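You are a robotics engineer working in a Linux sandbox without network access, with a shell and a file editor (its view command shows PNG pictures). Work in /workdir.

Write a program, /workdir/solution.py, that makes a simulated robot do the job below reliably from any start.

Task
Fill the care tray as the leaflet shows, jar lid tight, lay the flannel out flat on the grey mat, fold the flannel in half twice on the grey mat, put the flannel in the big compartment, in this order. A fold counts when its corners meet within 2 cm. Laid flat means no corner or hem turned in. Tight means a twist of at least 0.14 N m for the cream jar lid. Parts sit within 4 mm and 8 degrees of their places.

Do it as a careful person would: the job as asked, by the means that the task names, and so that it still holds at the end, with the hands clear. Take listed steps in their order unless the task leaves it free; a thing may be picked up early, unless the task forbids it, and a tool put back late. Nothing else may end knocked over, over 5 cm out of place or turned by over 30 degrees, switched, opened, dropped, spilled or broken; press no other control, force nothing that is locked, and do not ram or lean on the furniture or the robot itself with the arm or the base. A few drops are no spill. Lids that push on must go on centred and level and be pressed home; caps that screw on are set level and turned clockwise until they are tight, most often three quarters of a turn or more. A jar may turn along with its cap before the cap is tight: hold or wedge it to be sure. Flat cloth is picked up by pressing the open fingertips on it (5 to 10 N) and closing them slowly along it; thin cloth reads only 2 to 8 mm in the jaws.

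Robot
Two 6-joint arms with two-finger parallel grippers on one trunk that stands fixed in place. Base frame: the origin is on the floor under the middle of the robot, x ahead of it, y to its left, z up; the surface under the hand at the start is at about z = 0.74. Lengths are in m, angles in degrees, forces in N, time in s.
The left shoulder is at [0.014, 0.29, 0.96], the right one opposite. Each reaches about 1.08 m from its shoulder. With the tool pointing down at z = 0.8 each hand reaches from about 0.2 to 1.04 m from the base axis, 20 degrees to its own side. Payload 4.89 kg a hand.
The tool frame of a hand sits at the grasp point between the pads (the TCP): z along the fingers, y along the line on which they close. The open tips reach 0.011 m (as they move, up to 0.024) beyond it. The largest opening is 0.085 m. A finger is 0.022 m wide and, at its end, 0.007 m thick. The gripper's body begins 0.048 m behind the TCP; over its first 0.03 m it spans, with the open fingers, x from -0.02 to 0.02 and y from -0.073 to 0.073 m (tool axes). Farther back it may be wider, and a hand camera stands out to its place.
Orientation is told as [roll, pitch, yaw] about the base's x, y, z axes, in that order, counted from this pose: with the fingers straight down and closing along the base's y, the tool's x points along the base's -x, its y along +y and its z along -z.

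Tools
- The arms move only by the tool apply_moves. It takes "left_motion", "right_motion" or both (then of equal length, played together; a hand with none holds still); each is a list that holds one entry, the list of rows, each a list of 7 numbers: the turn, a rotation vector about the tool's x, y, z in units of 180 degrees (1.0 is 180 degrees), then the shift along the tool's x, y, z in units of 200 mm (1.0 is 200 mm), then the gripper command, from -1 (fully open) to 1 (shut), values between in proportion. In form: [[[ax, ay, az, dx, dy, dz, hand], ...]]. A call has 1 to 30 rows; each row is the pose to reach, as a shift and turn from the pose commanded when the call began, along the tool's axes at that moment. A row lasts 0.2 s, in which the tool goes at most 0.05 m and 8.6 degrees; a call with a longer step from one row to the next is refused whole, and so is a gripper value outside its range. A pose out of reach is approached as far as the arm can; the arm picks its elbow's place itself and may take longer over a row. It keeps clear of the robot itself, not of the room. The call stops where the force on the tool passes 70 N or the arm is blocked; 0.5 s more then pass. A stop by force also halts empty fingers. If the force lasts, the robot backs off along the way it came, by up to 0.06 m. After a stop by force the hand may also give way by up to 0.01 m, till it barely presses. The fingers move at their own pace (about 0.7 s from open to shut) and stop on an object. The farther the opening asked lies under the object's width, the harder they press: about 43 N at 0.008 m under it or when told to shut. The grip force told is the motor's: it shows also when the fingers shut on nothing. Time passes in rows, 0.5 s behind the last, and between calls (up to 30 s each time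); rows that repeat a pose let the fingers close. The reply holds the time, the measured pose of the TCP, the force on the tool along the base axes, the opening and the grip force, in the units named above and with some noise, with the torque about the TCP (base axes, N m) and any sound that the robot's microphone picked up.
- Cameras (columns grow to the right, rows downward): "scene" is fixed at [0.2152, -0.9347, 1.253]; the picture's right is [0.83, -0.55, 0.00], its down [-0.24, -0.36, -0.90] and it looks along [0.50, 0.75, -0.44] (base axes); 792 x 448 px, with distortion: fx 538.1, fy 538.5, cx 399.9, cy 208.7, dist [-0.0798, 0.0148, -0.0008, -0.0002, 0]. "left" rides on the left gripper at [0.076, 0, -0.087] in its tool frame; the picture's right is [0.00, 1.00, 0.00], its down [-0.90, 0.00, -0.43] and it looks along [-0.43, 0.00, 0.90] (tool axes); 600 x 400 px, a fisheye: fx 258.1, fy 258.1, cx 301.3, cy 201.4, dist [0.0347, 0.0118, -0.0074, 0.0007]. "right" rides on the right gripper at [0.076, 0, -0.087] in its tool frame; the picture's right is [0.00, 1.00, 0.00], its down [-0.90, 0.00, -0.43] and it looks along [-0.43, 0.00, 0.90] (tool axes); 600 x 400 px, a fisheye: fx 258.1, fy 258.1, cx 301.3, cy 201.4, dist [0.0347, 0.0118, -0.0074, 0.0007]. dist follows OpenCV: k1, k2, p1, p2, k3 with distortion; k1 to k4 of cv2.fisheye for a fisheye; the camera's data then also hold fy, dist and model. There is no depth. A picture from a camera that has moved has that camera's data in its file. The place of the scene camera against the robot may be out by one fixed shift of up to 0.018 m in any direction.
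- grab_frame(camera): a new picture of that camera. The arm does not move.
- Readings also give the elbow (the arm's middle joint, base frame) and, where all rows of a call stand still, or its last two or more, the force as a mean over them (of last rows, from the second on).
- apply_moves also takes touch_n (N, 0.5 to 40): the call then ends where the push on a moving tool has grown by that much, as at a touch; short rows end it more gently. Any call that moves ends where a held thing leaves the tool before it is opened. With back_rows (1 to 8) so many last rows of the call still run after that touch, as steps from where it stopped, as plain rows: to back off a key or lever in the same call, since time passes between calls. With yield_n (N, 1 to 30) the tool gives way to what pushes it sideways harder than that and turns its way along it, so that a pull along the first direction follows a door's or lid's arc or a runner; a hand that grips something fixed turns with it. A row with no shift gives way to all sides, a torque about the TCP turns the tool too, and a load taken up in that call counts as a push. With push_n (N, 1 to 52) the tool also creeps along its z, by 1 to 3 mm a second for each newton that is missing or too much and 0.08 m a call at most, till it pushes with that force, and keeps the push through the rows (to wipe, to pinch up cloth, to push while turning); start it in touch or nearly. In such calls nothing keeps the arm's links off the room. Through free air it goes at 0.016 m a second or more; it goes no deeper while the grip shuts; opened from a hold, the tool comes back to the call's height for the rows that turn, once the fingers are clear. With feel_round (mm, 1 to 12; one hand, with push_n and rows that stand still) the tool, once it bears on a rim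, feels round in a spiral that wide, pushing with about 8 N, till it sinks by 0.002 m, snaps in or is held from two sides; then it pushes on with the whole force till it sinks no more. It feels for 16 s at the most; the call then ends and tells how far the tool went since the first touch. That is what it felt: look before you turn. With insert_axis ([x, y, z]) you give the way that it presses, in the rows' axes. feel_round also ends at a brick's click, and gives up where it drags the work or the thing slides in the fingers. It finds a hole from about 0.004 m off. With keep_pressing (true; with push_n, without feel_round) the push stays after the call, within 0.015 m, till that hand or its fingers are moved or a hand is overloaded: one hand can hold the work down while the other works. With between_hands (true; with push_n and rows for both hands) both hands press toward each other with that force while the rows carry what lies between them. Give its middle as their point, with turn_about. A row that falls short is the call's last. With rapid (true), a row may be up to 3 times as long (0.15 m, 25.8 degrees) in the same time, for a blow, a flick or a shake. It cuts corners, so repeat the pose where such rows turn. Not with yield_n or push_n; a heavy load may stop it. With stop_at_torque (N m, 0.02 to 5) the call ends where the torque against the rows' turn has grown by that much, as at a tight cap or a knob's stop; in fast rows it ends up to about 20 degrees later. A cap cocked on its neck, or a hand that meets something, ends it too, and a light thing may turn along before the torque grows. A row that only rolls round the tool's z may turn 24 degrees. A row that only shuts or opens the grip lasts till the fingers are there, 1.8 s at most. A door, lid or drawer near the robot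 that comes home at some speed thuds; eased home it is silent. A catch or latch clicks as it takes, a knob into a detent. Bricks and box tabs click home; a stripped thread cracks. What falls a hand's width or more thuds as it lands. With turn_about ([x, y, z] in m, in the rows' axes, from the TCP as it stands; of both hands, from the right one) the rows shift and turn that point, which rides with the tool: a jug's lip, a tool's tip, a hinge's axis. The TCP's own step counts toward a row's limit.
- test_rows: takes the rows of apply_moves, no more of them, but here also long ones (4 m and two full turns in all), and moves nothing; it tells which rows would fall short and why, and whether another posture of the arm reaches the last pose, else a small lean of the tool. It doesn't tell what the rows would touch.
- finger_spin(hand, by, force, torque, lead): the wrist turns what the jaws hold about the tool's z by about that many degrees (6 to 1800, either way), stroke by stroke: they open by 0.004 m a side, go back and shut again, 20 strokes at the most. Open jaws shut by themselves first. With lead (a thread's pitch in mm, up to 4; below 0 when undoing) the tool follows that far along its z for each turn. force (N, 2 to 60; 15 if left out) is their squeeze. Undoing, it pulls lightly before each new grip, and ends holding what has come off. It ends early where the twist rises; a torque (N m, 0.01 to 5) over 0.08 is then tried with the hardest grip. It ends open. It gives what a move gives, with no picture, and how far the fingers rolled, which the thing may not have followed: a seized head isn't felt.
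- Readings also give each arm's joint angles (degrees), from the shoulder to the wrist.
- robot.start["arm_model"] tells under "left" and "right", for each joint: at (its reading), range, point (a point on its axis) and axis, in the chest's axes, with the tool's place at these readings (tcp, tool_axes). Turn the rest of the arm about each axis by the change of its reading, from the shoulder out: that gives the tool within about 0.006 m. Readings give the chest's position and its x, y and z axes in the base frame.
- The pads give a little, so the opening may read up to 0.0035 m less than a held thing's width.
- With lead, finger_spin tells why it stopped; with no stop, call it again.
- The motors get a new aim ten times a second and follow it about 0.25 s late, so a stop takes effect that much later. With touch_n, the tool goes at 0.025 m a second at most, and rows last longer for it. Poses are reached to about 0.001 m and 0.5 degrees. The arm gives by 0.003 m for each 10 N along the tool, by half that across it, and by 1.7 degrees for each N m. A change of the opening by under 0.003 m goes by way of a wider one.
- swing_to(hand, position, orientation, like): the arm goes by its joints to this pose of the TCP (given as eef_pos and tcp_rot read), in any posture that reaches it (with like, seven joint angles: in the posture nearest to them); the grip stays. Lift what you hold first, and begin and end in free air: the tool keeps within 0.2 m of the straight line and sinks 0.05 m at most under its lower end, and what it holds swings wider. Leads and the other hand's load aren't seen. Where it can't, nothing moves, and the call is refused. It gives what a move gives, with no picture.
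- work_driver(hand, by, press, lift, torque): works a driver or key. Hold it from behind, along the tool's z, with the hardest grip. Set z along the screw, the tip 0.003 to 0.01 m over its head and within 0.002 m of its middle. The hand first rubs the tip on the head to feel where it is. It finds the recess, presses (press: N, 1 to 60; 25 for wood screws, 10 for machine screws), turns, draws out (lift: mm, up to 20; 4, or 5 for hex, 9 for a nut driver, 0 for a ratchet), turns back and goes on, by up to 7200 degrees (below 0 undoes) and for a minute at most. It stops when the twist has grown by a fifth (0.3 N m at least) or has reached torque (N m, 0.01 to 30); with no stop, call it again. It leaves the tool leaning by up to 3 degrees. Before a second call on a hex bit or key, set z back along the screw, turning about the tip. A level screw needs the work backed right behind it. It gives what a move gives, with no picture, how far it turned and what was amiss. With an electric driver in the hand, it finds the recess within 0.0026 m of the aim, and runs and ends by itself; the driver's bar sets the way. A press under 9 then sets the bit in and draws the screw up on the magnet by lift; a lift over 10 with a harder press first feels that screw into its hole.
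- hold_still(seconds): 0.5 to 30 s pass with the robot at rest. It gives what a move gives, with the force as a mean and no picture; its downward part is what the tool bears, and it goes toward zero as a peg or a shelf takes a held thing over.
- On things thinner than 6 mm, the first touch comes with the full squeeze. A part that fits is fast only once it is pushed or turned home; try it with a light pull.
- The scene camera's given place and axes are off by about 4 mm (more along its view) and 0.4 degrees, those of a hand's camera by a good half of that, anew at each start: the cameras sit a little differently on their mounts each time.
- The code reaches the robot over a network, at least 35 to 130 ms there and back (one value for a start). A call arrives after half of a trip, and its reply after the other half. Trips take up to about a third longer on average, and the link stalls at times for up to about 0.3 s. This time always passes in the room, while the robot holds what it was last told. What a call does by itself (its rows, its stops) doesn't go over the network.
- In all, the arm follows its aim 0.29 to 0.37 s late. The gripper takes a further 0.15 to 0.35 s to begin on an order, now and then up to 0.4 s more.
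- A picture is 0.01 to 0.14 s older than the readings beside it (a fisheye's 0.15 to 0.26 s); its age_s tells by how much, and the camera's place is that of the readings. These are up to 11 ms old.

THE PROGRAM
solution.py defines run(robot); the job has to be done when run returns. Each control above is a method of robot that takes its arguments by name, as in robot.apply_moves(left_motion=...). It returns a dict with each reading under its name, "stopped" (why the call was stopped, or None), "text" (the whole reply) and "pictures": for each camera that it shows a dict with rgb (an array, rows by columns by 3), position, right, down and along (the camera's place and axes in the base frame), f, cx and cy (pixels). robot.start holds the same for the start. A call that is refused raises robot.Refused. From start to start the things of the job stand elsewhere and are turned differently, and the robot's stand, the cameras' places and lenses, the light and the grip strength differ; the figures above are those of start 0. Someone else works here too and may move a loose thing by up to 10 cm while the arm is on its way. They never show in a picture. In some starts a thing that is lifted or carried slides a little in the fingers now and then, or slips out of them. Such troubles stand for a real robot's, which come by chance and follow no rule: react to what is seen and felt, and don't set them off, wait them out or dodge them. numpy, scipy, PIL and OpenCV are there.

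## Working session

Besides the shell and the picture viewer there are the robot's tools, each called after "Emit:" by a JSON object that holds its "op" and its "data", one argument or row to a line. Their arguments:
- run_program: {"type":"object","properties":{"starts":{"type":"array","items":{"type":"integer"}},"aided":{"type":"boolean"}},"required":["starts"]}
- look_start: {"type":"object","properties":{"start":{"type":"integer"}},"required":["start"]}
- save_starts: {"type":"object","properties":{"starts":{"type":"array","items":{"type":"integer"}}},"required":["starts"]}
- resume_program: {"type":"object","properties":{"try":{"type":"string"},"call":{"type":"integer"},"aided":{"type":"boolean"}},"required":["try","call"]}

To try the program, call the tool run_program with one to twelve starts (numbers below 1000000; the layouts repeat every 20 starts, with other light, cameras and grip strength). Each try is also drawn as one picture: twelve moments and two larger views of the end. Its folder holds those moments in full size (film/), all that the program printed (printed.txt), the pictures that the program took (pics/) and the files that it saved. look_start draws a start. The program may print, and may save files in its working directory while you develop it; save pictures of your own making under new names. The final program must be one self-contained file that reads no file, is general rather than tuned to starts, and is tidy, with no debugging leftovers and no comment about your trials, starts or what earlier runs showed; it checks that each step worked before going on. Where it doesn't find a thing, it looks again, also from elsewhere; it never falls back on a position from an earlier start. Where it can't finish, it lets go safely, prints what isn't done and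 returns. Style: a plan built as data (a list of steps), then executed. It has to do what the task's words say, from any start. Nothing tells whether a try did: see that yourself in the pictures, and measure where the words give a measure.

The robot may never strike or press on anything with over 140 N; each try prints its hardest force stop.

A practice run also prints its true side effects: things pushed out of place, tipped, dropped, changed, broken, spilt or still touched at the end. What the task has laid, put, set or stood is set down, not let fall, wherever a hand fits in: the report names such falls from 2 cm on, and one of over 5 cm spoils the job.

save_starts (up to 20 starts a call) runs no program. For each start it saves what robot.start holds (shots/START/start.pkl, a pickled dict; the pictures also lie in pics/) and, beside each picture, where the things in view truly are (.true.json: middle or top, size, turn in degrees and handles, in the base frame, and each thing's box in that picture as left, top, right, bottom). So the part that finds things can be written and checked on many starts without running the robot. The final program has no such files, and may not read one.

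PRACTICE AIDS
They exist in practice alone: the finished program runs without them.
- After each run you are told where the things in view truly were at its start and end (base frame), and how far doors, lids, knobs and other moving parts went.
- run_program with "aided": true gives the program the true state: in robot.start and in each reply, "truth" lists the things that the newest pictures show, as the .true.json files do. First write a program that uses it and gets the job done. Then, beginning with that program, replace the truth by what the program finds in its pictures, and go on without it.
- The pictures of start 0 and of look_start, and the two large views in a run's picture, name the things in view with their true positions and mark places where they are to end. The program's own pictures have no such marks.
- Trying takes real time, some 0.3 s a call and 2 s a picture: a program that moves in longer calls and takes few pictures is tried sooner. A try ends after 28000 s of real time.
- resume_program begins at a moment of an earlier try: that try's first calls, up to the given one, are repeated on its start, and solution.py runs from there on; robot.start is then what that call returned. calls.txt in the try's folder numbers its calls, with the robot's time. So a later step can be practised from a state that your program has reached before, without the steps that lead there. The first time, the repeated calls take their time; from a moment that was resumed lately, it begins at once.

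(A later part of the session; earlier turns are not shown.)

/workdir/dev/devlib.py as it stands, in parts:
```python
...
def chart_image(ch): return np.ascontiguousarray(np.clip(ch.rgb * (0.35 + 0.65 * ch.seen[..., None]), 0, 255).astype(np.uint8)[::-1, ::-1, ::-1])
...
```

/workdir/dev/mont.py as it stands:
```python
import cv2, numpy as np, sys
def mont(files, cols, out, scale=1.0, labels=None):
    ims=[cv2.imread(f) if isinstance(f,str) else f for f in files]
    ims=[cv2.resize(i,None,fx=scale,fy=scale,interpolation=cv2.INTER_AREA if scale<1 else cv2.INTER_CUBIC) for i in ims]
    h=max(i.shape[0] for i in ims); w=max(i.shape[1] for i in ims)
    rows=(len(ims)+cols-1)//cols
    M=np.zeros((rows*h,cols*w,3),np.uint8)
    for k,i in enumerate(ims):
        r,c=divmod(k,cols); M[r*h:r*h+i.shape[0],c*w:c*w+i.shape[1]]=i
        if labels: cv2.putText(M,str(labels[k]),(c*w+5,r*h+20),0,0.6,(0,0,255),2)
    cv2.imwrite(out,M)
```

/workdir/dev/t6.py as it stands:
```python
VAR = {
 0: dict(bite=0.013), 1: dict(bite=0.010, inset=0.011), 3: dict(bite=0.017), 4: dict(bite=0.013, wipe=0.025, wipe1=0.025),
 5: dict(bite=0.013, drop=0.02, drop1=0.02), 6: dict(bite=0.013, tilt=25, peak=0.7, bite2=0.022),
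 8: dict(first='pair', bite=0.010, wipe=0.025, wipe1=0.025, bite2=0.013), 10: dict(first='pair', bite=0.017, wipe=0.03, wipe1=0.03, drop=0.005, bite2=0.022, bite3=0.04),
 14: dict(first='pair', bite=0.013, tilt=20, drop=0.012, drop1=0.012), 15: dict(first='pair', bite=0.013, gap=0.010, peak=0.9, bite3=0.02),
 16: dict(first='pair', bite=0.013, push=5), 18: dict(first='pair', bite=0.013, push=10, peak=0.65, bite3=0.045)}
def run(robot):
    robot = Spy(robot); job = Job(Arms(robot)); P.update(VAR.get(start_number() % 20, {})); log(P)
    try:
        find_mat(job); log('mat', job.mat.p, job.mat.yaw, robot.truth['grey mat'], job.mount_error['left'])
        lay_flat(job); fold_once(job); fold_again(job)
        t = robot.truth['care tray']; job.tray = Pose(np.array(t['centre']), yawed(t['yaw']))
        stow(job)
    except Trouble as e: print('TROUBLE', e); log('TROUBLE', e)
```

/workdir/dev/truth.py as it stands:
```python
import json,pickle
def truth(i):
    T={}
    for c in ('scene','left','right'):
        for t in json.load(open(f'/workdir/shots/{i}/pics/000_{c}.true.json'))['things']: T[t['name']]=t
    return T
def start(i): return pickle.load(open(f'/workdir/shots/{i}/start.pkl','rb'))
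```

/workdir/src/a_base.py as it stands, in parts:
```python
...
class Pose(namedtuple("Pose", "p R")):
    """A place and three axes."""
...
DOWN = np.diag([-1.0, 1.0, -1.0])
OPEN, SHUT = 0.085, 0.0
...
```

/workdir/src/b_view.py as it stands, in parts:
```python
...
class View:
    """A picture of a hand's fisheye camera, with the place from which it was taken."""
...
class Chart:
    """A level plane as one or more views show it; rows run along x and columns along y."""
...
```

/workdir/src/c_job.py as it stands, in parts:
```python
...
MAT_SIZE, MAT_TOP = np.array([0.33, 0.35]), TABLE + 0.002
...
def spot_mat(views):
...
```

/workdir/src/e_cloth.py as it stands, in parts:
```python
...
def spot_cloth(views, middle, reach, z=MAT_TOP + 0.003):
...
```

```bash
cd /workdir; cat > dev/m2.py <<'E'
import sys; sys.path.insert(0,'/workdir/dev')
exec(''.join(open('/workdir/'+f).read() for f in ('src/a_base.py','src/b_view.py','src/c_job.py','src/e_cloth.py','dev/devlib.py')))
from truth import *; from mont import *
def sview(i,h):
    d=start(i); tool=Pose(np.array(d[h+'_eef_pos']),Rotation.from_euler('xyz',d[h+'_tcp_rot'],degrees=True).as_matrix()@DOWN)
    return View(d['pictures'][h],tool,OPEN)
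E
cat > /tmp/a.py <<'E'
exec(open('/workdir/dev/m2.py').read())
ims=[]
for i in range(6):
    v=sview(i,'left'); T=truth(i); m=np.array(T['grey mat']['centre'] if 'centre' in T['grey mat'] else T['grey mat']['top'])
    mat=spot_mat([v]); 
    c=spot_cloth([v],m[:2]+(0,0.26),0.3)
    print(i, m, None if mat is None else (mat.p,mat.yaw), None if c is None else (c.share,c.whole))
    ch=Chart([v],m[:2]+(-0.35,-0.3),m[:2]+(0.3,0.5),MAT_TOP,0.002); ims.append(chart_image(ch))
mont(ims,3,'view/a.png')
E
python3 /tmp/a.py
```

```text
0 [0.628 0.045 0.742] (array([0.63 , 0.05 , 0.742]), 0.0) (0.16178994082840234, np.False_)
1 [0.678 0.095 0.742] (array([0.68 , 0.095, 0.742]), 0.0) None
2 [0.678 0.095 0.742] (array([0.68 , 0.1  , 0.742]), 0.0) None
3 [ 0.728 -0.005  0.742] (array([ 0.73 , -0.005,  0.742]), 0.0) (0.20054733727810647, np.False_)
4 [0.728 0.145 0.742] (array([0.725, 0.135, 0.742]), 0.0) (0.3150591715976331, True)
5 [0.778 0.045 0.742] (array([0.78 , 0.05 , 0.742]), 0.0) (0.11504437869822484, np.False_)
```

View /workdir/view/a.png

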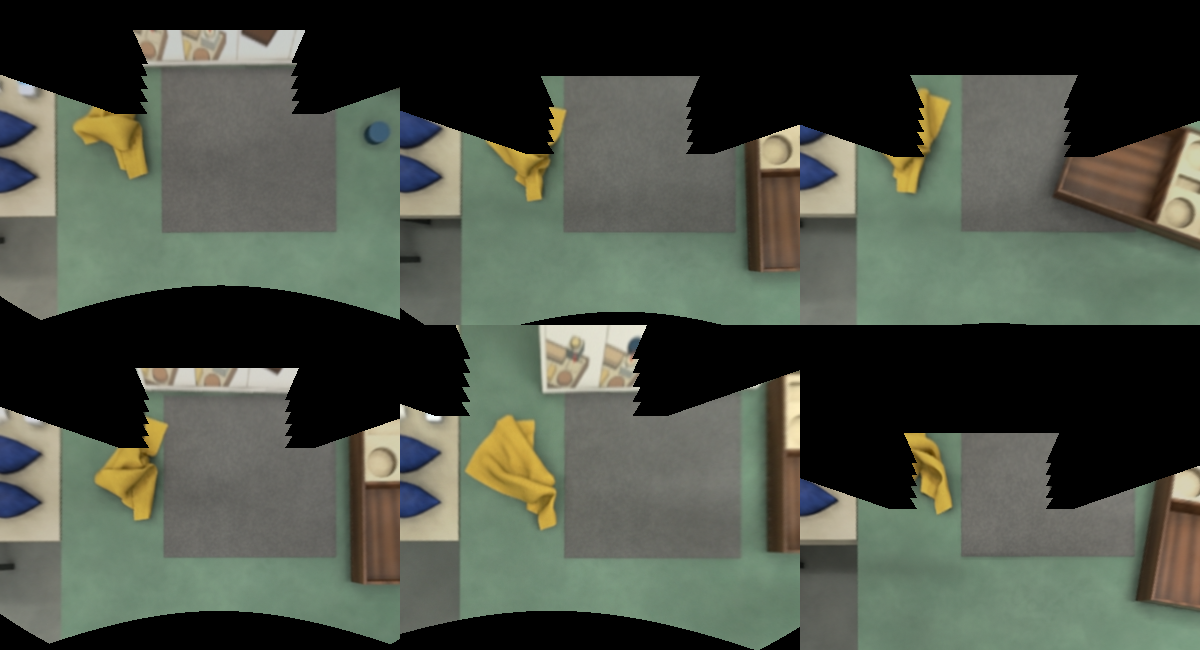

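```bash
cd /workdir; cat src/a_base.py src/b_view.py src/c_job.py src/e_cloth.py dev/devlib.py dev/t6.py > solution.py; python3 -c "import solution"
```

```text
(no output)
```

Emit:
{"op": "run_program", "data": {
  "starts": [0,1,3,4,5,6,8,10,14,15,16,18],
  "aided": true
}}

```text
start 0: the program ran to its end; ended at 192 s after 69 calls; force stops 0; side effects: none; picture: runs/009_start0/film.png
truly, at the start (base frame, m): care tray middle [0.859, -0.38, 0.756], turned -175.0 degrees; black polish tin middle [0.532, -0.501, 0.751], turned 137.0 degrees; brown polish tin middle [0.39, -0.377, 0.751], turned -32.0 degrees; suede block middle [0.604, -0.297, 0.753], turned -93.0 degrees; horsehair brush middle [0.678, -0.524, 0.756], turned -179.0 degrees; shoe cream jar middle [0.683, -0.407, 0.762], turned 66.0 degrees; cream jar lid middle [0.658, -0.208, 0.747], turned -106.0 degrees; flannel middle [0.67, 0.299, 0.759], its own corners [[0.569, 0.283, 0.743], [0.67, 0.268, 0.741], [0.777, 0.274, 0.741], [0.64, 0.371, 0.741]], 24% lying open; grey mat top [0.628, 0.045, 0.742], turned -90.0 degrees; big compartment top [0.852, -0.308, 0.746], turned -175.0 degrees; heel trim middle [0.601, -0.653, 0.756], turned -90.0 degrees; heel lift middle [0.685, -0.653, 0.752], turned -90.0 degrees; heel block middle [0.517, -0.653, 0.754], turned -90.0 degrees; heel tip middle [0.769, -0.653, 0.758], turned -90.0 degrees; steel shank middle [0.568, -0.731, 0.772], turned -90.0 degrees; cork filler middle [0.693, -0.731, 0.755], turned -90.0 degrees
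truly, at the end (base frame, m): care tray middle [0.859, -0.38, 0.756], turned -175.0 degrees; black polish tin middle [0.532, -0.501, 0.751], turned 137.0 degrees; brown polish tin middle [0.39, -0.377, 0.751], turned -32.0 degrees; suede block middle [0.604, -0.297, 0.753], turned -93.0 degrees; horsehair brush middle [0.678, -0.524, 0.756], turned -179.0 degrees; shoe cream jar middle [0.683, -0.407, 0.762], turned 66.0 degrees; cream jar lid middle [0.658, -0.208, 0.747], turned -106.0 degrees; flannel middle [0.657, 0.005, 0.747], its own corners [[0.601, -0.162, 0.741], [0.522, 0.073, 0.743], [0.745, 0.174, 0.754], [0.62, -0.045, 0.751]], 65% lying open; grey mat top [0.628, 0.045, 0.742], turned -90.0 degrees; big compartment top [0.852, -0.308, 0.746], turned -175.0 degrees; leaflet middle [0.892, 0.071, 0.873], turned -89.0 degrees
TROUBLE the flannel does not lie flat

start 1: the program ran to its end; ended at 132 s after 52 calls; force stops 0; side effects: none; picture: runs/009_start1/film.png
truly, at the start (base frame, m): care tray middle [0.606, -0.196, 0.756], turned -88.0 degrees; black polish tin middle [0.585, -0.341, 0.751], turned -90.0 degrees; brown polish tin middle [0.746, -0.432, 0.751], turned 10.0 degrees; suede block middle [0.607, -0.442, 0.753], turned -165.0 degrees; horsehair brush middle [0.704, -0.35, 0.756], turned -16.0 degrees; shoe cream jar middle [0.825, -0.324, 0.762], turned 128.0 degrees; cream jar lid middle [0.521, -0.509, 0.747], turned -135.0 degrees; flannel middle [0.676, 0.332, 0.758], its own corners [[0.576, 0.344, 0.741], [0.675, 0.302, 0.741], [0.76, 0.264, 0.744], [0.683, 0.407, 0.741]], 25% lying open; grey mat top [0.678, 0.095, 0.742], turned -90.0 degrees; big compartment top [0.534, -0.199, 0.746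], turned -88.0 degrees; heel trim middle [0.651, -0.603, 0.756], turned -90.0 degrees; heel block middle [0.567, -0.603, 0.754], turned -90.0 degrees; leaflet middle [0.947, 0.12, 0.873], turned -90.0 degrees; heel lift middle [0.735, -0.603, 0.752], turned -90.0 degrees
truly, at the end (base frame, m): care tray middle [0.606, -0.196, 0.756], turned -88.0 degrees; black polish tin middle [0.585, -0.341, 0.751], turned -90.0 degrees; brown polish tin middle [0.746, -0.432, 0.751], turned 10.0 degrees; suede block middle [0.607, -0.442, 0.753], turned -165.0 degrees; horsehair brush middle [0.704, -0.35, 0.756], turned -16.0 degrees; shoe cream jar middle [0.825, -0.324, 0.762], turned 128.0 degrees; cream jar lid middle [0.521, -0.509, 0.747], turned -135.0 degrees; flannel middle [0.67, 0.107, 0.746], its own corners [[0.525, -0.011, 0.743], [0.589, 0.215, 0.743], [0.801, 0.231, 0.748], [0.791, -0.03, 0.746]], 86% lying open; grey mat top [0.678, 0.095, 0.742], turned -90.0 degrees; big compartment top [0.534, -0.199, 0.746], turned -88.0 degrees; leaflet middle [0.947, 0.12, 0.873], turned -90.0 degrees
TROUBLE the flannel does not lie flat

start 3: the program ran to its end; ended at 194 s after 72 calls; force stops 0; side effects: none; picture: runs/009_start3/film.png
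truly, at the start (base frame, m): care tray middle [0.682, -0.304, 0.756], turned -89.0 degrees; black polish tin middle [0.433, -0.412, 0.751], turned 48.0 degrees; brown polish tin middle [0.594, -0.578, 0.751], turned -95.0 degrees; suede block middle [0.701, -0.591, 0.753], turned 53.0 degrees; horsehair brush middle [0.735, -0.507, 0.756], turned -15.0 degrees; shoe cream jar middle [0.985, -0.354, 0.762], turned 102.0 degrees; cream jar lid middle [0.845, -0.573, 0.747], turned -156.0 degrees; flannel middle [0.737, 0.224, 0.757], its own corners [[0.638, 0.228, 0.744], [0.723, 0.189, 0.741], [0.832, 0.16, 0.743], [0.72, 0.274, 0.741]], 25% lying open; grey mat top [0.728, -0.005, 0.742], turned -90.0 degrees; big compartment top [0.61, -0.305, 0.746], turned -89.0 degrees; heel block middle [0.617, -0.703, 0.754], turned -90.0 degrees; heel trim middle [0.701, -0.703, 0.756], turned -90.0 degrees; leaflet middle [0.992, 0.0, 0.873], turned -92.0 degrees; steel shank middle [0.668, -0.781, 0.772], turned -90.0 degrees; heel lift middle [0.785, -0.703, 0.752], turned -90.0 degrees; parts board middle [0.743, -0.785, 0.765], turned -90.0 degrees
truly, at the end (base frame, m): care tray middle [0.682, -0.304, 0.756], turned -89.0 degrees; black polish tin middle [0.433, -0.412, 0.751], turned 48.0 degrees; brown polish tin middle [0.594, -0.578, 0.751], turned -95.0 degrees; suede block middle [0.701, -0.591, 0.753], turned 53.0 degrees; horsehair brush middle [0.735, -0.507, 0.756], turned -15.0 degrees; shoe cream jar middle [0.985, -0.354, 0.762], turned 102.0 degrees; cream jar lid middle [0.845, -0.573, 0.747], turned -156.0 degrees; flannel middle [0.725, 0.002, 0.745], its own corners [[0.825, -0.124, 0.763], [0.593, -0.12, 0.746], [0.604, 0.142, 0.745],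 [0.828, 0.113, 0.759]], 91% lying open; grey mat top [0.728, -0.005, 0.742], turned -90.0 degrees; big compartment top [0.61, -0.305, 0.746], turned -89.0 degrees; leaflet middle [0.992, 0.0, 0.873], turned -92.0 degrees; drying sachet middle [0.856, 0.425, 0.748], turned -90.0 degrees; pulp toe form middle [0.856, 0.516, 0.755], turned -180.0 degrees; shoe stick middle [0.922, 0.515, 0.759], turned -180.0 degrees; stick rest middle [0.943, 0.515, 0.75], turned -90.0 degrees; shoe stick middle [0.964, 0.515, 0.759], turned -180.0 degrees
TROUBLE the flannel does not lie flat

start 4: the program ran to its end; ended at 204 s after 79 calls; force stops 0; side effects: none; picture: runs/009_start4/film.png
truly, at the start (base frame, m): care tray middle [0.743, -0.176, 0.756], turned -90.0 degrees; black polish tin middle [0.415, -0.23, 0.751], turned -91.0 degrees; brown polish tin middle [0.913, -0.408, 0.751], turned -96.0 degrees; suede block middle [0.819, -0.429, 0.753], turned -97.0 degrees; horsehair brush middle [0.484, -0.439, 0.756], turned -147.0 degrees; shoe cream jar middle [0.661, -0.383, 0.762], turned 11.0 degrees; cream jar lid middle [0.861, -0.339, 0.747], turned -174.0 degrees; flannel middle [0.73, 0.397, 0.753], its own corners [[0.619, 0.367, 0.747], [0.734, 0.355, 0.741], [0.838, 0.38, 0.741], [0.737, 0.518, 0.741]], 30% lying open; grey mat top [0.728, 0.145, 0.742], turned -90.0 degrees; big compartment top [0.671, -0.177, 0.746], turned -90.0 degrees; heel block middle [0.617, -0.553, 0.754], turned -90.0 degrees; heel trim middle [0.701, -0.553, 0.756], turned -90.0 degrees; leaflet middle [0.99, 0.155, 0.873], turned -89.0 degrees; drying sachet middle [0.856, 0.575, 0.748], turned -90.0 degrees; heel lift middle [0.785, -0.553,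 0.752], turned -90.0 degrees
truly, at the end (base frame, m): care tray middle [0.743, -0.176, 0.756], turned -90.0 degrees; black polish tin middle [0.415, -0.23, 0.751], turned -91.0 degrees; brown polish tin middle [0.913, -0.408, 0.751], turned -96.0 degrees; suede block middle [0.819, -0.429, 0.753], turned -97.0 degrees; horsehair brush middle [0.484, -0.439, 0.756], turned -147.0 degrees; shoe cream jar middle [0.661, -0.383, 0.762], turned 11.0 degrees; cream jar lid middle [0.861, -0.339, 0.747], turned -174.0 degrees; flannel middle [0.66, -0.003, 0.75], its own corners [[0.608, 0.096, 0.753], [0.595, -0.037, 0.744], [0.84, -0.049, 0.741], [0.612, 0.027, 0.751]], 41% lying open; grey mat top [0.728, 0.145, 0.742], turned -90.0 degrees; big compartment top [0.671, -0.177, 0.746], turned -90.0 degrees; leaflet middle [0.99, 0.155, 0.873], turned -89.0 degrees; drying sachet middle [0.856, 0.575, 0.748], turned -90.0 degrees; pulp toe form middle [0.856, 0.666, 0.755], turned -180.0 degrees; shoe stick middle [0.923, 0.665, 0.759], turned -180.0 degrees; stick rest middle [0.943, 0.665, 0.75], turned -90.0 degrees; shoe stick middle [0.965, 0.665, 0.759], turned -180.0 degrees
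TROUBLE the flannel does not lie flat

start 5: the program ran to its end; ended at 217 s after 81 calls; force stops 0; side effects: none; picture: runs/009_start5/film.png
truly, at the start (base frame, m): care tray middle [0.674, -0.254, 0.756], turned -99.0 degrees; black polish tin middle [0.961, -0.513, 0.751], turned -45.0 degrees; brown polish tin middle [0.74, -0.529, 0.751], turned -77.0 degrees; suede block middle [0.894, -0.427, 0.753], turned -27.0 degrees; horsehair brush middle [0.758, -0.426, 0.756], turned -171.0 degrees; shoe cream jar middle [0.956, -0.366, 0.762], turned -9.0 degrees; cream jar lid middle [0.631, -0.463, 0.747], turned -158.0 degrees; flannel middle [0.797, 0.316, 0.754], its own corners [[0.697, 0.268, 0.741], [0.805, 0.264, 0.741], [0.912, 0.301, 0.741], [0.788, 0.404, 0.743]], 33% lying open; grey mat top [0.778, 0.045, 0.742], turned -90.0 degrees; big compartment top [0.603, -0.242, 0.746], turned -99.0 degrees; heel block middle [0.667, -0.653, 0.754], turned -90.0 degrees
truly, at the end (base frame, m): care tray middle [0.674, -0.254, 0.756], turned -99.0 degrees; black polish tin middle [0.961, -0.513, 0.751], turned -45.0 degrees; brown polish tin middle [0.74, -0.529, 0.751], turned -77.0 degrees; suede block middle [0.894, -0.427, 0.753], turned -27.0 degrees; horsehair brush middle [0.758, -0.426, 0.756], turned -171.0 degrees; shoe cream jar middle [0.956, -0.366, 0.762], turned -9.0 degrees; cream jar lid middle [0.631, -0.463, 0.747], turned -158.0 degrees; flannel middle [0.717, 0.135, 0.752], its own corners [[0.751, -0.003, 0.749], [0.671, 0.105, 0.744], [0.711, 0.309, 0.775], [0.625, 0.083, 0.743]], 37% lying open; grey mat top [0.778, 0.045, 0.742], turned -90.0 degrees; big compartment top [0.603, -0.242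, 0.746], turned -99.0 degrees; drying sachet middle [0.906, 0.475, 0.748], turned -90.0 degrees; leaflet middle [1.041, 0.061, 0.873], turned -89.0 degrees; right blue pump middle [0.729, 0.586, 0.781], turned 180.0 degrees; pulp toe form middle [0.906, 0.566, 0.755], turned -180.0 degrees; left blue pump middle [0.818, 0.586, 0.781], turned 180.0 degrees; heel block middle [0.667, -0.653, 0.754], turned -90.0 degrees
TROUBLE the flannel does not lie flat

start 6: the program ran to its end; ended at 176 s after 69 calls; force stops 0; side effects: none; picture: runs/009_start6/film.png
truly, at the start (base frame, m): care tray middle [0.648, -0.305, 0.756], turned -90.0 degrees; black polish tin middle [0.65, -0.553, 0.751], turned -160.0 degrees; brown polish tin middle [0.491, -0.607, 0.751], turned 75.0 degrees; suede block middle [0.509, -0.496, 0.753], turned 22.0 degrees; horsehair brush middle [0.621, -0.475, 0.756], turned 12.0 degrees; shoe cream jar middle [0.887, -0.401, 0.762], turned 19.0 degrees; cream jar lid middle [0.359, -0.337, 0.747], turned 45.0 degrees; flannel middle [0.586, 0.249, 0.756], its own corners [[0.46, 0.221, 0.741], [0.575, 0.203, 0.741], [0.696, 0.224, 0.741], [0.538, 0.331, 0.741]], 33% lying open; grey mat top [0.628, -0.005, 0.742], turned -90.0 degrees; big compartment top [0.576, -0.305, 0.746], turned -90.0 degrees; heel trim middle [0.601, -0.703, 0.756], turned -90.0 degrees; leaflet middle [0.897, 0.02, 0.873], turned -90.0 degrees; heel lift middle [0.685, -0.703, 0.752], turned -90.0 degrees; heel block middle [0.517, -0.703, 0.754], turned -90.0 degrees; heel tip middle [0.769, -0.703, 0.758], turned -90.0 degrees; steel shank middle [0.568, -0.781, 0.772], turned -90.0 degrees
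truly, at the end (base frame, m): care tray middle [0.648, -0.305, 0.756], turned -90.0 degrees; black polish tin middle [0.65, -0.553, 0.751], turned -160.0 degrees; brown polish tin middle [0.491, -0.607, 0.751], turned 75.0 degrees; suede block middle [0.509, -0.496, 0.753], turned 22.0 degrees; horsehair brush middle [0.621, -0.475, 0.756], turned 12.0 degrees; shoe cream jar middle [0.887, -0.401, 0.762], turned 19.0 degrees; cream jar lid middle [0.359, -0.337, 0.747], turned 45.0 degrees; flannel middle [0.671, -0.022, 0.747], its own corners [[0.733, 0.128, 0.743], [0.68, -0.118, 0.746], [0.577, -0.175, 0.744], [0.558, 0.092, 0.743]], 70% lying open; grey mat top [0.628, -0.005, 0.742], turned -90.0 degrees; big compartment top [0.576, -0.305, 0.746], turned -90.0 degrees; leaflet middle [0.897, 0.02, 0.873], turned -90.0 degrees; drying sachet middle [0.756, 0.425, 0.748], turned -90.0 degrees
TROUBLE the flannel does not lie flat

start 8: the program ran to its end; ended at 24 s after 15 calls; force stops 0; side effects: none; picture: runs/009_start8/film.png
truly, at the start (base frame, m): care tray middle [0.648, -0.155, 0.756], turned -90.0 degrees; black polish tin middle [0.351, -0.261, 0.751], turned 175.0 degrees; brown polish tin middle [0.476, -0.451, 0.751], turned 13.0 degrees; suede block middle [0.907, -0.282, 0.753], turned -49.0 degrees; horsehair brush middle [0.481, -0.357, 0.756], turned -178.0 degrees; shoe cream jar middle [0.652, -0.329, 0.762], turned 5.0 degrees; cream jar lid middle [0.625, -0.42, 0.747], turned 41.0 degrees; flannel middle [0.603, 0.386, 0.759], its own corners [[0.502, 0.413, 0.741], [0.597, 0.354, 0.741], [0.683, 0.308, 0.743], [0.634, 0.463, 0.741]], 26% lying open; grey mat top [0.628, 0.145, 0.742], turned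 -90.0 degrees; big compartment top [0.576, -0.155, 0.746], turned -90.0 degrees; leaflet middle [0.897, 0.17, 0.873], turned -90.0 degrees; heel trim middle [0.601, -0.553, 0.756], turned -90.0 degrees; heel lift middle [0.685, -0.553, 0.752], turned -90.0 degrees; heel tip middle [0.769, -0.553, 0.758], turned -90.0 degrees; heel block middle [0.517, -0.553, 0.754], turned -90.0 degrees; steel shank middle [0.568, -0.631, 0.772], turned -90.0 degrees
truly, at the end (base frame, m): care tray middle [0.648, -0.155, 0.756], turned -90.0 degrees; black polish tin middle [0.351, -0.261, 0.751], turned 175.0 degrees; brown polish tin middle [0.476, -0.451, 0.751], turned 13.0 degrees; suede block middle [0.907, -0.282, 0.753], turned -49.0 degrees; horsehair brush middle [0.481, -0.357, 0.756], turned -178.0 degrees; shoe cream jar middle [0.652, -0.329, 0.762], turned 5.0 degrees; cream jar lid middle [0.625, -0.42, 0.747], turned 41.0 degrees; flannel middle [0.603, 0.386, 0.759], its own corners [[0.502, 0.413, 0.741], [0.597, 0.354, 0.741], [0.683, 0.308, 0.743], [0.634, 0.463, 0.741]], 26% lying open; grey mat top [0.628, 0.145, 0.742], turned -90.0 degrees; big compartment top [0.576, -0.155, 0.746], turned -90.0 degrees; drying sachet middle [0.756, 0.575, 0.748], turned -90.0 degrees; pulp toe form middle [0.756, 0.666, 0.755], turned -180.0 degrees; left blue pump middle [0.668, 0.687, 0.781], turned -180.0 degrees; right blue pump middle [0.579, 0.687, 0.781], turned -180.0 degrees; shoe stick middle [0.822, 0.665, 0.759], turned -180.0 degrees; stick rest middle [0.843, 0.665, 0.75], turned -90.0 degrees
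TROUBLE the right hand fell short

start 10: the program ran to its end; ended at 25 s after 16 calls; force stops 0; side effects: none; picture: runs/009_start10/film.png
truly, at the start (base frame, m): care tray middle [0.682, -0.25, 0.756], turned -91.0 degrees; black polish tin middle [0.652, -0.46, 0.751], turned -117.0 degrees; brown polish tin middle [0.69, -0.56, 0.751], turned 166.0 degrees; suede block middle [0.899, -0.513, 0.753], turned -180.0 degrees; horsehair brush middle [0.393, -0.385, 0.756], turned 15.0 degrees; shoe cream jar middle [0.83, -0.396, 0.762], turned -109.0 degrees; cream jar lid middle [0.777, -0.49, 0.747], turned -97.0 degrees; flannel middle [0.735, 0.324, 0.756], its own corners [[0.634, 0.346, 0.744], [0.722, 0.289, 0.741], [0.829, 0.265, 0.741], [0.745, 0.393, 0.741]], 27% lying open; grey mat top [0.728, 0.045, 0.742], turned -90.0 degrees; big compartment top [0.61, -0.249, 0.746], turned -91.0 degrees; heel block middle [0.617, -0.653, 0.754], turned -90.0 degrees; heel trim middle [0.701, -0.653, 0.756], turned -90.0 degrees; heel lift middle [0.785, -0.653, 0.752], turned -90.0 degrees; steel shank middle [0.667, -0.731, 0.772], turned -90.0 degrees; heel tip middle [0.869, -0.653, 0.758], turned -90.0 degrees; cork filler middle [0.793, -0.731, 0.755], turned -90.0 degrees
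truly, at the end (base frame, m): care tray middle [0.682, -0.25, 0.756], turned -91.0 degrees; black polish tin middle [0.652, -0.46, 0.751], turned -117.0 degrees; brown polish tin middle [0.69, -0.56, 0.751], turned 166.0 degrees; suede block middle [0.899, -0.513, 0.753], turned -180.0 degrees; shoe cream jar middle [0.83, -0.396, 0.762], turned -109.0 degrees; cream jar lid middle [0.777, -0.49, 0.747], turned -97.0 degrees; flannel middle [0.735, 0.324, 0.756], its own corners [[0.634, 0.346, 0.744], [0.722, 0.289, 0.741], [0.829, 0.265, 0.741], [0.745, 0.393, 0.741]], 27% lying open; grey mat top [0.728, 0.045, 0.742], turned -90.0 degrees; big compartment top [0.61, -0.249, 0.746], turned -91.0 degrees; drying sachet middle [0.856, 0.475, 0.748], turned -90.0 degrees; leaflet middle [0.991, 0.06, 0.873], turned -89.0 degrees; pulp toe form middle [0.856, 0.566, 0.755], turned -180.0 degrees; shoe stick middle [0.923, 0.565, 0.759], turned -180.0 degrees; right blue pump middle [0.679, 0.586, 0.781], turned 180.0 degrees; stick rest middle [0.943, 0.565, 0.75], turned -90.0 degrees; shoe stick middle [0.965, 0.565, 0.759], turned -180.0 degrees
TROUBLE the right hand fell short

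start 14: the program ran to its end; ended at 208 s after 77 calls; force stops 0; side effects: none; picture: runs/009_start14/film.png
truly, at the start (base frame, m): care tray middle [0.73, -0.163, 0.756], turned -90.0 degrees; black polish tin middle [0.513, -0.265, 0.751], turned -98.0 degrees; brown polish tin middle [0.512, -0.367, 0.751], turned -177.0 degrees; suede block middle [0.683, -0.38, 0.753], turned 38.0 degrees; horsehair brush middle [0.782, -0.412, 0.756], turned 45.0 degrees; shoe cream jar middle [0.606, -0.4, 0.762], turned 75.0 degrees; cream jar lid middle [0.875, -0.317, 0.747], turned -125.0 degrees; flannel middle [0.715, 0.414, 0.756], its own corners [[0.634, 0.448, 0.749], [0.708, 0.386, 0.741], [0.797, 0.343, 0.741], [0.729, 0.5, 0.741]], 24% lying open; grey mat top [0.728, 0.145, 0.742], turned -90.0 degrees; big compartment top [0.658, -0.163, 0.746], turned -90.0 degrees; heel block middle [0.617, -0.553, 0.754], turned -90.0 degrees; heel trim middle [0.701, -0.553, 0.756], turned -90.0 degrees
truly, at the end (base frame, m): care tray middle [0.73, -0.163, 0.756], turned -90.0 degrees; black polish tin middle [0.513, -0.265, 0.751], turned -98.0 degrees; brown polish tin middle [0.512, -0.367, 0.751], turned -177.0 degrees; suede block middle [0.683, -0.38, 0.753], turned 38.0 degrees; horsehair brush middle [0.782, -0.412, 0.756], turned 45.0 degrees; shoe cream jar middle [0.606, -0.4, 0.762], turned 75.0 degrees; cream jar lid middle [0.875, -0.317, 0.747], turned -125.0 degrees; flannel middle [0.715, 0.414, 0.755], its own corners [[0.631, 0.447, 0.744], [0.708, 0.386, 0.741], [0.798, 0.342, 0.741], [0.729, 0.5, 0.741]], 25% lying open; grey mat top [0.728, 0.145, 0.742], turned -90.0 degrees; big compartment top [0.658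, -0.163, 0.746], turned -90.0 degrees; leaflet middle [0.995, 0.161, 0.873], turned -90.0 degrees; drying sachet middle [0.856, 0.575, 0.748], turned -90.0 degrees; pulp toe form middle [0.856, 0.666, 0.755], turned -180.0 degrees; shoe stick middle [0.923, 0.665, 0.759], turned -180.0 degrees; stick rest middle [0.943, 0.665, 0.75], turned -90.0 degrees; shoe stick middle [0.965, 0.665, 0.759], turned -180.0 degrees
TROUBLE the flannel does not lie flat

start 15: the program ran to its end; ended at 222 s after 81 calls; force stops 0; side effects: none; picture: runs/009_start15/film.png
truly, at the start (base frame, m): care tray middle [0.704, -0.166, 0.756], turned -91.0 degrees; black polish tin middle [0.621, -0.421, 0.751], turned -35.0 degrees; brown polish tin middle [0.346, -0.307, 0.751], turned -13.0 degrees; suede block middle [0.809, -0.439, 0.753], turned -7.0 degrees; horsehair brush middle [0.422, -0.202, 0.756], turned 56.0 degrees; shoe cream jar middle [0.686, -0.311, 0.762], turned 42.0 degrees; cream jar lid middle [0.472, -0.299, 0.747], turned 64.0 degrees; flannel middle [0.693, 0.438, 0.757], its own corners [[0.594, 0.443, 0.742], [0.685, 0.391, 0.741], [0.789, 0.386, 0.741], [0.716, 0.522, 0.741]], 27% lying open; grey mat top [0.678, 0.145, 0.742], turned -90.0 degrees; big compartment top [0.632, -0.165, 0.746], turned -91.0 degrees; heel trim middle [0.651, -0.553, 0.756], turned -90.0 degrees; leaflet middle [0.942, 0.18, 0.873], turned -89.0 degrees; heel lift middle [0.735, -0.553, 0.752], turned -90.0 degrees; heel block middle [0.567, -0.553, 0.754], turned -90.0 degrees; heel tip middle [0.819, -0.553, 0.758], turned -90.0 degrees; steel shank middle [0.618, -0.631, 0.772], turned -90.0 degrees
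truly, at the end (base frame, m): care tray middle [0.704, -0.166, 0.756], turned -91.0 degrees; black polish tin middle [0.621, -0.421, 0.751], turned -35.0 degrees; brown polish tin middle [0.346, -0.307, 0.751], turned -13.0 degrees; suede block middle [0.809, -0.439, 0.753], turned -7.0 degrees; horsehair brush middle [0.422, -0.202, 0.756], turned 56.0 degrees; shoe cream jar middle [0.686, -0.311, 0.762], turned 42.0 degrees; cream jar lid middle [0.472, -0.299, 0.747], turned 64.0 degrees; flannel middle [0.655, 0.143, 0.744], its own corners [[0.524, 0.021, 0.745], [0.784, 0.016, 0.753], [0.783, 0.279, 0.749], [0.527, 0.272, 0.743]], 96% lying open; grey mat top [0.678, 0.145, 0.742], turned -90.0 degrees; big compartment top [0.632, -0.165, 0.746], turned -91.0 degrees; leaflet middle [0.942, 0.18, 0.873], turned -89.0 degrees; drying sachet middle [0.806, 0.575, 0.748], turned -90.0 degrees; pulp toe form middle [0.806, 0.666, 0.755], turned -180.0 degrees; shoe stick middle [0.872, 0.665, 0.759], turned -180.0 degrees; stick rest middle [0.893, 0.665, 0.75], turned -90.0 degrees; shoe stick middle [0.914, 0.665, 0.759], turned -180.0 degrees
TROUBLE the flannel does not lie flat

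start 16: the program ran to its end; ended at 146 s after 57 calls; force stops 0; side effects: none; picture: runs/009_start16/film.png
truly, at the start (base frame, m): care tray middle [0.764, -0.135, 0.756], turned 84.0 degrees; black polish tin middle [0.336, -0.198, 0.751], turned -124.0 degrees; brown polish tin middle [0.438, -0.337, 0.751], turned -111.0 degrees; suede block middle [0.744, -0.427, 0.753], turned 89.0 degrees; horsehair brush middle [0.548, -0.401, 0.756], turned -162.0 degrees; shoe cream jar middle [0.789, -0.296, 0.762], turned -113.0 degrees; cream jar lid middle [0.695, -0.333, 0.747], turned -158.0 degrees; flannel middle [0.585, 0.48, 0.758], its own corners [[0.491, 0.512, 0.742], [0.573, 0.441, 0.741], [0.653, 0.404, 0.744], [0.627, 0.55, 0.741]], 26% lying open; grey mat top [0.628, 0.195, 0.742], turned -90.0 degrees; big compartment top [0.836, -0.142, 0.746], turned 84.0 degrees; heel trim middle [0.601, -0.503, 0.756], turned -90.0 degrees; heel block middle [0.517, -0.503, 0.754], turned -90.0 degrees; heel lift middle [0.685, -0.503, 0.752], turned -90.0 degrees; heel tip middle [0.769, -0.503, 0.758], turned -90.0 degrees; steel shank middle [0.567, -0.581, 0.772], turned -90.0 degrees; cork filler middle [0.693, -0.581, 0.755], turned -90.0 degrees
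truly, at the end (base frame, m): care tray middle [0.764, -0.135, 0.756], turned 84.0 degrees; black polish tin middle [0.336, -0.198, 0.751], turned -124.0 degrees; suede block middle [0.744, -0.427, 0.753], turned 89.0 degrees; horsehair brush middle [0.548, -0.401, 0.756], turned -162.0 degrees; shoe cream jar middle [0.789, -0.296, 0.762], turned -113.0 degrees; cream jar lid middle [0.695, -0.333, 0.747], turned -158.0 degrees; flannel middle [0.582, 0.485, 0.757], its own corners [[0.484, 0.505, 0.741], [0.573, 0.441, 0.742], [0.659, 0.413, 0.741], [0.628, 0.55, 0.742]], 26% lying open; grey mat top [0.628, 0.195, 0.742], turned -90.0 degrees; big compartment top [0.836, -0.142, 0.746], turned 84.0 degrees; drying sachet middle [0.756, 0.625, 0.748], turned -90.0 degrees; pulp toe form middle [0.756, 0.716, 0.755], turned -180.0 degrees; left blue pump middle [0.668, 0.736, 0.781], turned 180.0 degrees; right blue pump middle [0.579, 0.736, 0.781], turned 180.0 degrees; shoe stick middle [0.823, 0.715, 0.759], turned -180.0 degrees; stick rest middle [0.843, 0.715, 0.75], turned -90.0 degrees; shoe stick middle [0.865, 0.715, 0.759], turned -180.0 degrees
TROUBLE the flannel does not lie flat

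start 18: the program ran to its end; ended at 156 s after 61 calls; force stops 0; side effects: none; picture: runs/009_start18/film.png
truly, at the start (base frame, m): care tray middle [0.698, -0.255, 0.756], turned -90.0 degrees; black polish tin middle [0.443, -0.33, 0.751], turned 129.0 degrees; brown polish tin middle [0.471, -0.477, 0.751], turned 80.0 degrees; suede block middle [0.901, -0.528, 0.753], turned 121.0 degrees; horsehair brush middle [0.663, -0.436, 0.756], turned 169.0 degrees; shoe cream jar middle [0.931, -0.319, 0.762], turned -36.0 degrees; cream jar lid middle [0.756, -0.566, 0.747], turned 57.0 degrees; flannel middle [0.717, 0.319, 0.757], its own corners [[0.612, 0.338, 0.743], [0.708, 0.295, 0.741], [0.802, 0.247, 0.741], [0.726, 0.395, 0.741]], 26% lying open; grey mat top [0.678, 0.045, 0.742], turned -90.0 degrees; big compartment top [0.626, -0.255, 0.746], turned -90.0 degrees; leaflet middle [0.944, 0.075, 0.873], turned -90.0 degrees; drying sachet middle [0.806, 0.475, 0.748], turned -90.0 degrees; heel block middle [0.567, -0.653, 0.754], turned -90.0 degrees
truly, at the end (base frame, m): care tray middle [0.698, -0.255, 0.756], turned -90.0 degrees; black polish tin middle [0.443, -0.33, 0.751], turned 129.0 degrees; brown polish tin middle [0.471, -0.477, 0.751], turned 80.0 degrees; suede block middle [0.901, -0.528, 0.753], turned 121.0 degrees; horsehair brush middle [0.663, -0.436, 0.756], turned 169.0 degrees; shoe cream jar middle [0.931, -0.319, 0.762], turned -36.0 degrees; cream jar lid middle [0.756, -0.566, 0.747], turned 57.0 degrees; flannel middle [0.721, 0.321, 0.753], its own corners [[0.603, 0.32, 0.741], [0.707, 0.294, 0.741], [0.826, 0.254, 0.741], [0.733, 0.394, 0.741]], 30% lying open; grey mat top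 [0.678, 0.045, 0.742], turned -90.0 degrees; big compartment top [0.626, -0.255, 0.746], turned -90.0 degrees; drying sachet middle [0.806, 0.475, 0.748], turned -90.0 degrees; leaflet middle [0.944, 0.075, 0.873], turned -90.0 degrees; pulp toe form middle [0.806, 0.566, 0.755], turned -180.0 degrees; shoe stick middle [0.872, 0.565, 0.759], turned -180.0 degrees; stick rest middle [0.893, 0.565, 0.75], turned -90.0 degrees; shoe stick middle [0.914, 0.565, 0.759], turned -180.0 degrees
TROUBLE the flannel does not lie flat
```

```bash
cd /workdir; cat > dev/sheet.py <<'E'
import sys, glob; sys.path.insert(0,'/workdir/dev')
from mont import *
run=sys.argv[1]; starts=sys.argv[2].split(','); scale=float(sys.argv[3]) if len(sys.argv)>3 else 0.65
rows=[sorted(glob.glob(f'/workdir/runs/{run}_start{s}/c??.png')) for s in starts]
n=max(map(len,rows)); ims=[]; lab=[]
for s,r in zip(starts,rows):
    ims+=r+[np.zeros((400,400,3),np.uint8)]*(n-len(r)); lab+=[s]+['']*(n-1)
mont(ims,n,'/workdir/view/a.png',scale,lab)
E
python3 dev/sheet.py 009 0,1,3,4,5; cp view/a.png view/b.png; python3 dev/sheet.py 009 6,14,15,16,18; grep -c BLOCKED runs/009_*/log.txt
```

```text
runs/009_start0/log.txt:1
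runs/009_start1/log.txt:4
runs/009_start10/log.txt:1
runs/009_start14/log.txt:3
runs/009_start15/log.txt:0
runs/009_start16/log.txt:5
runs/009_start18/log.txt:5
runs/009_start3/log.txt:3
runs/009_start4/log.txt:0
runs/009_start5/log.txt:0
runs/009_start6/log.txt:0
runs/009_start8/log.txt:1
```

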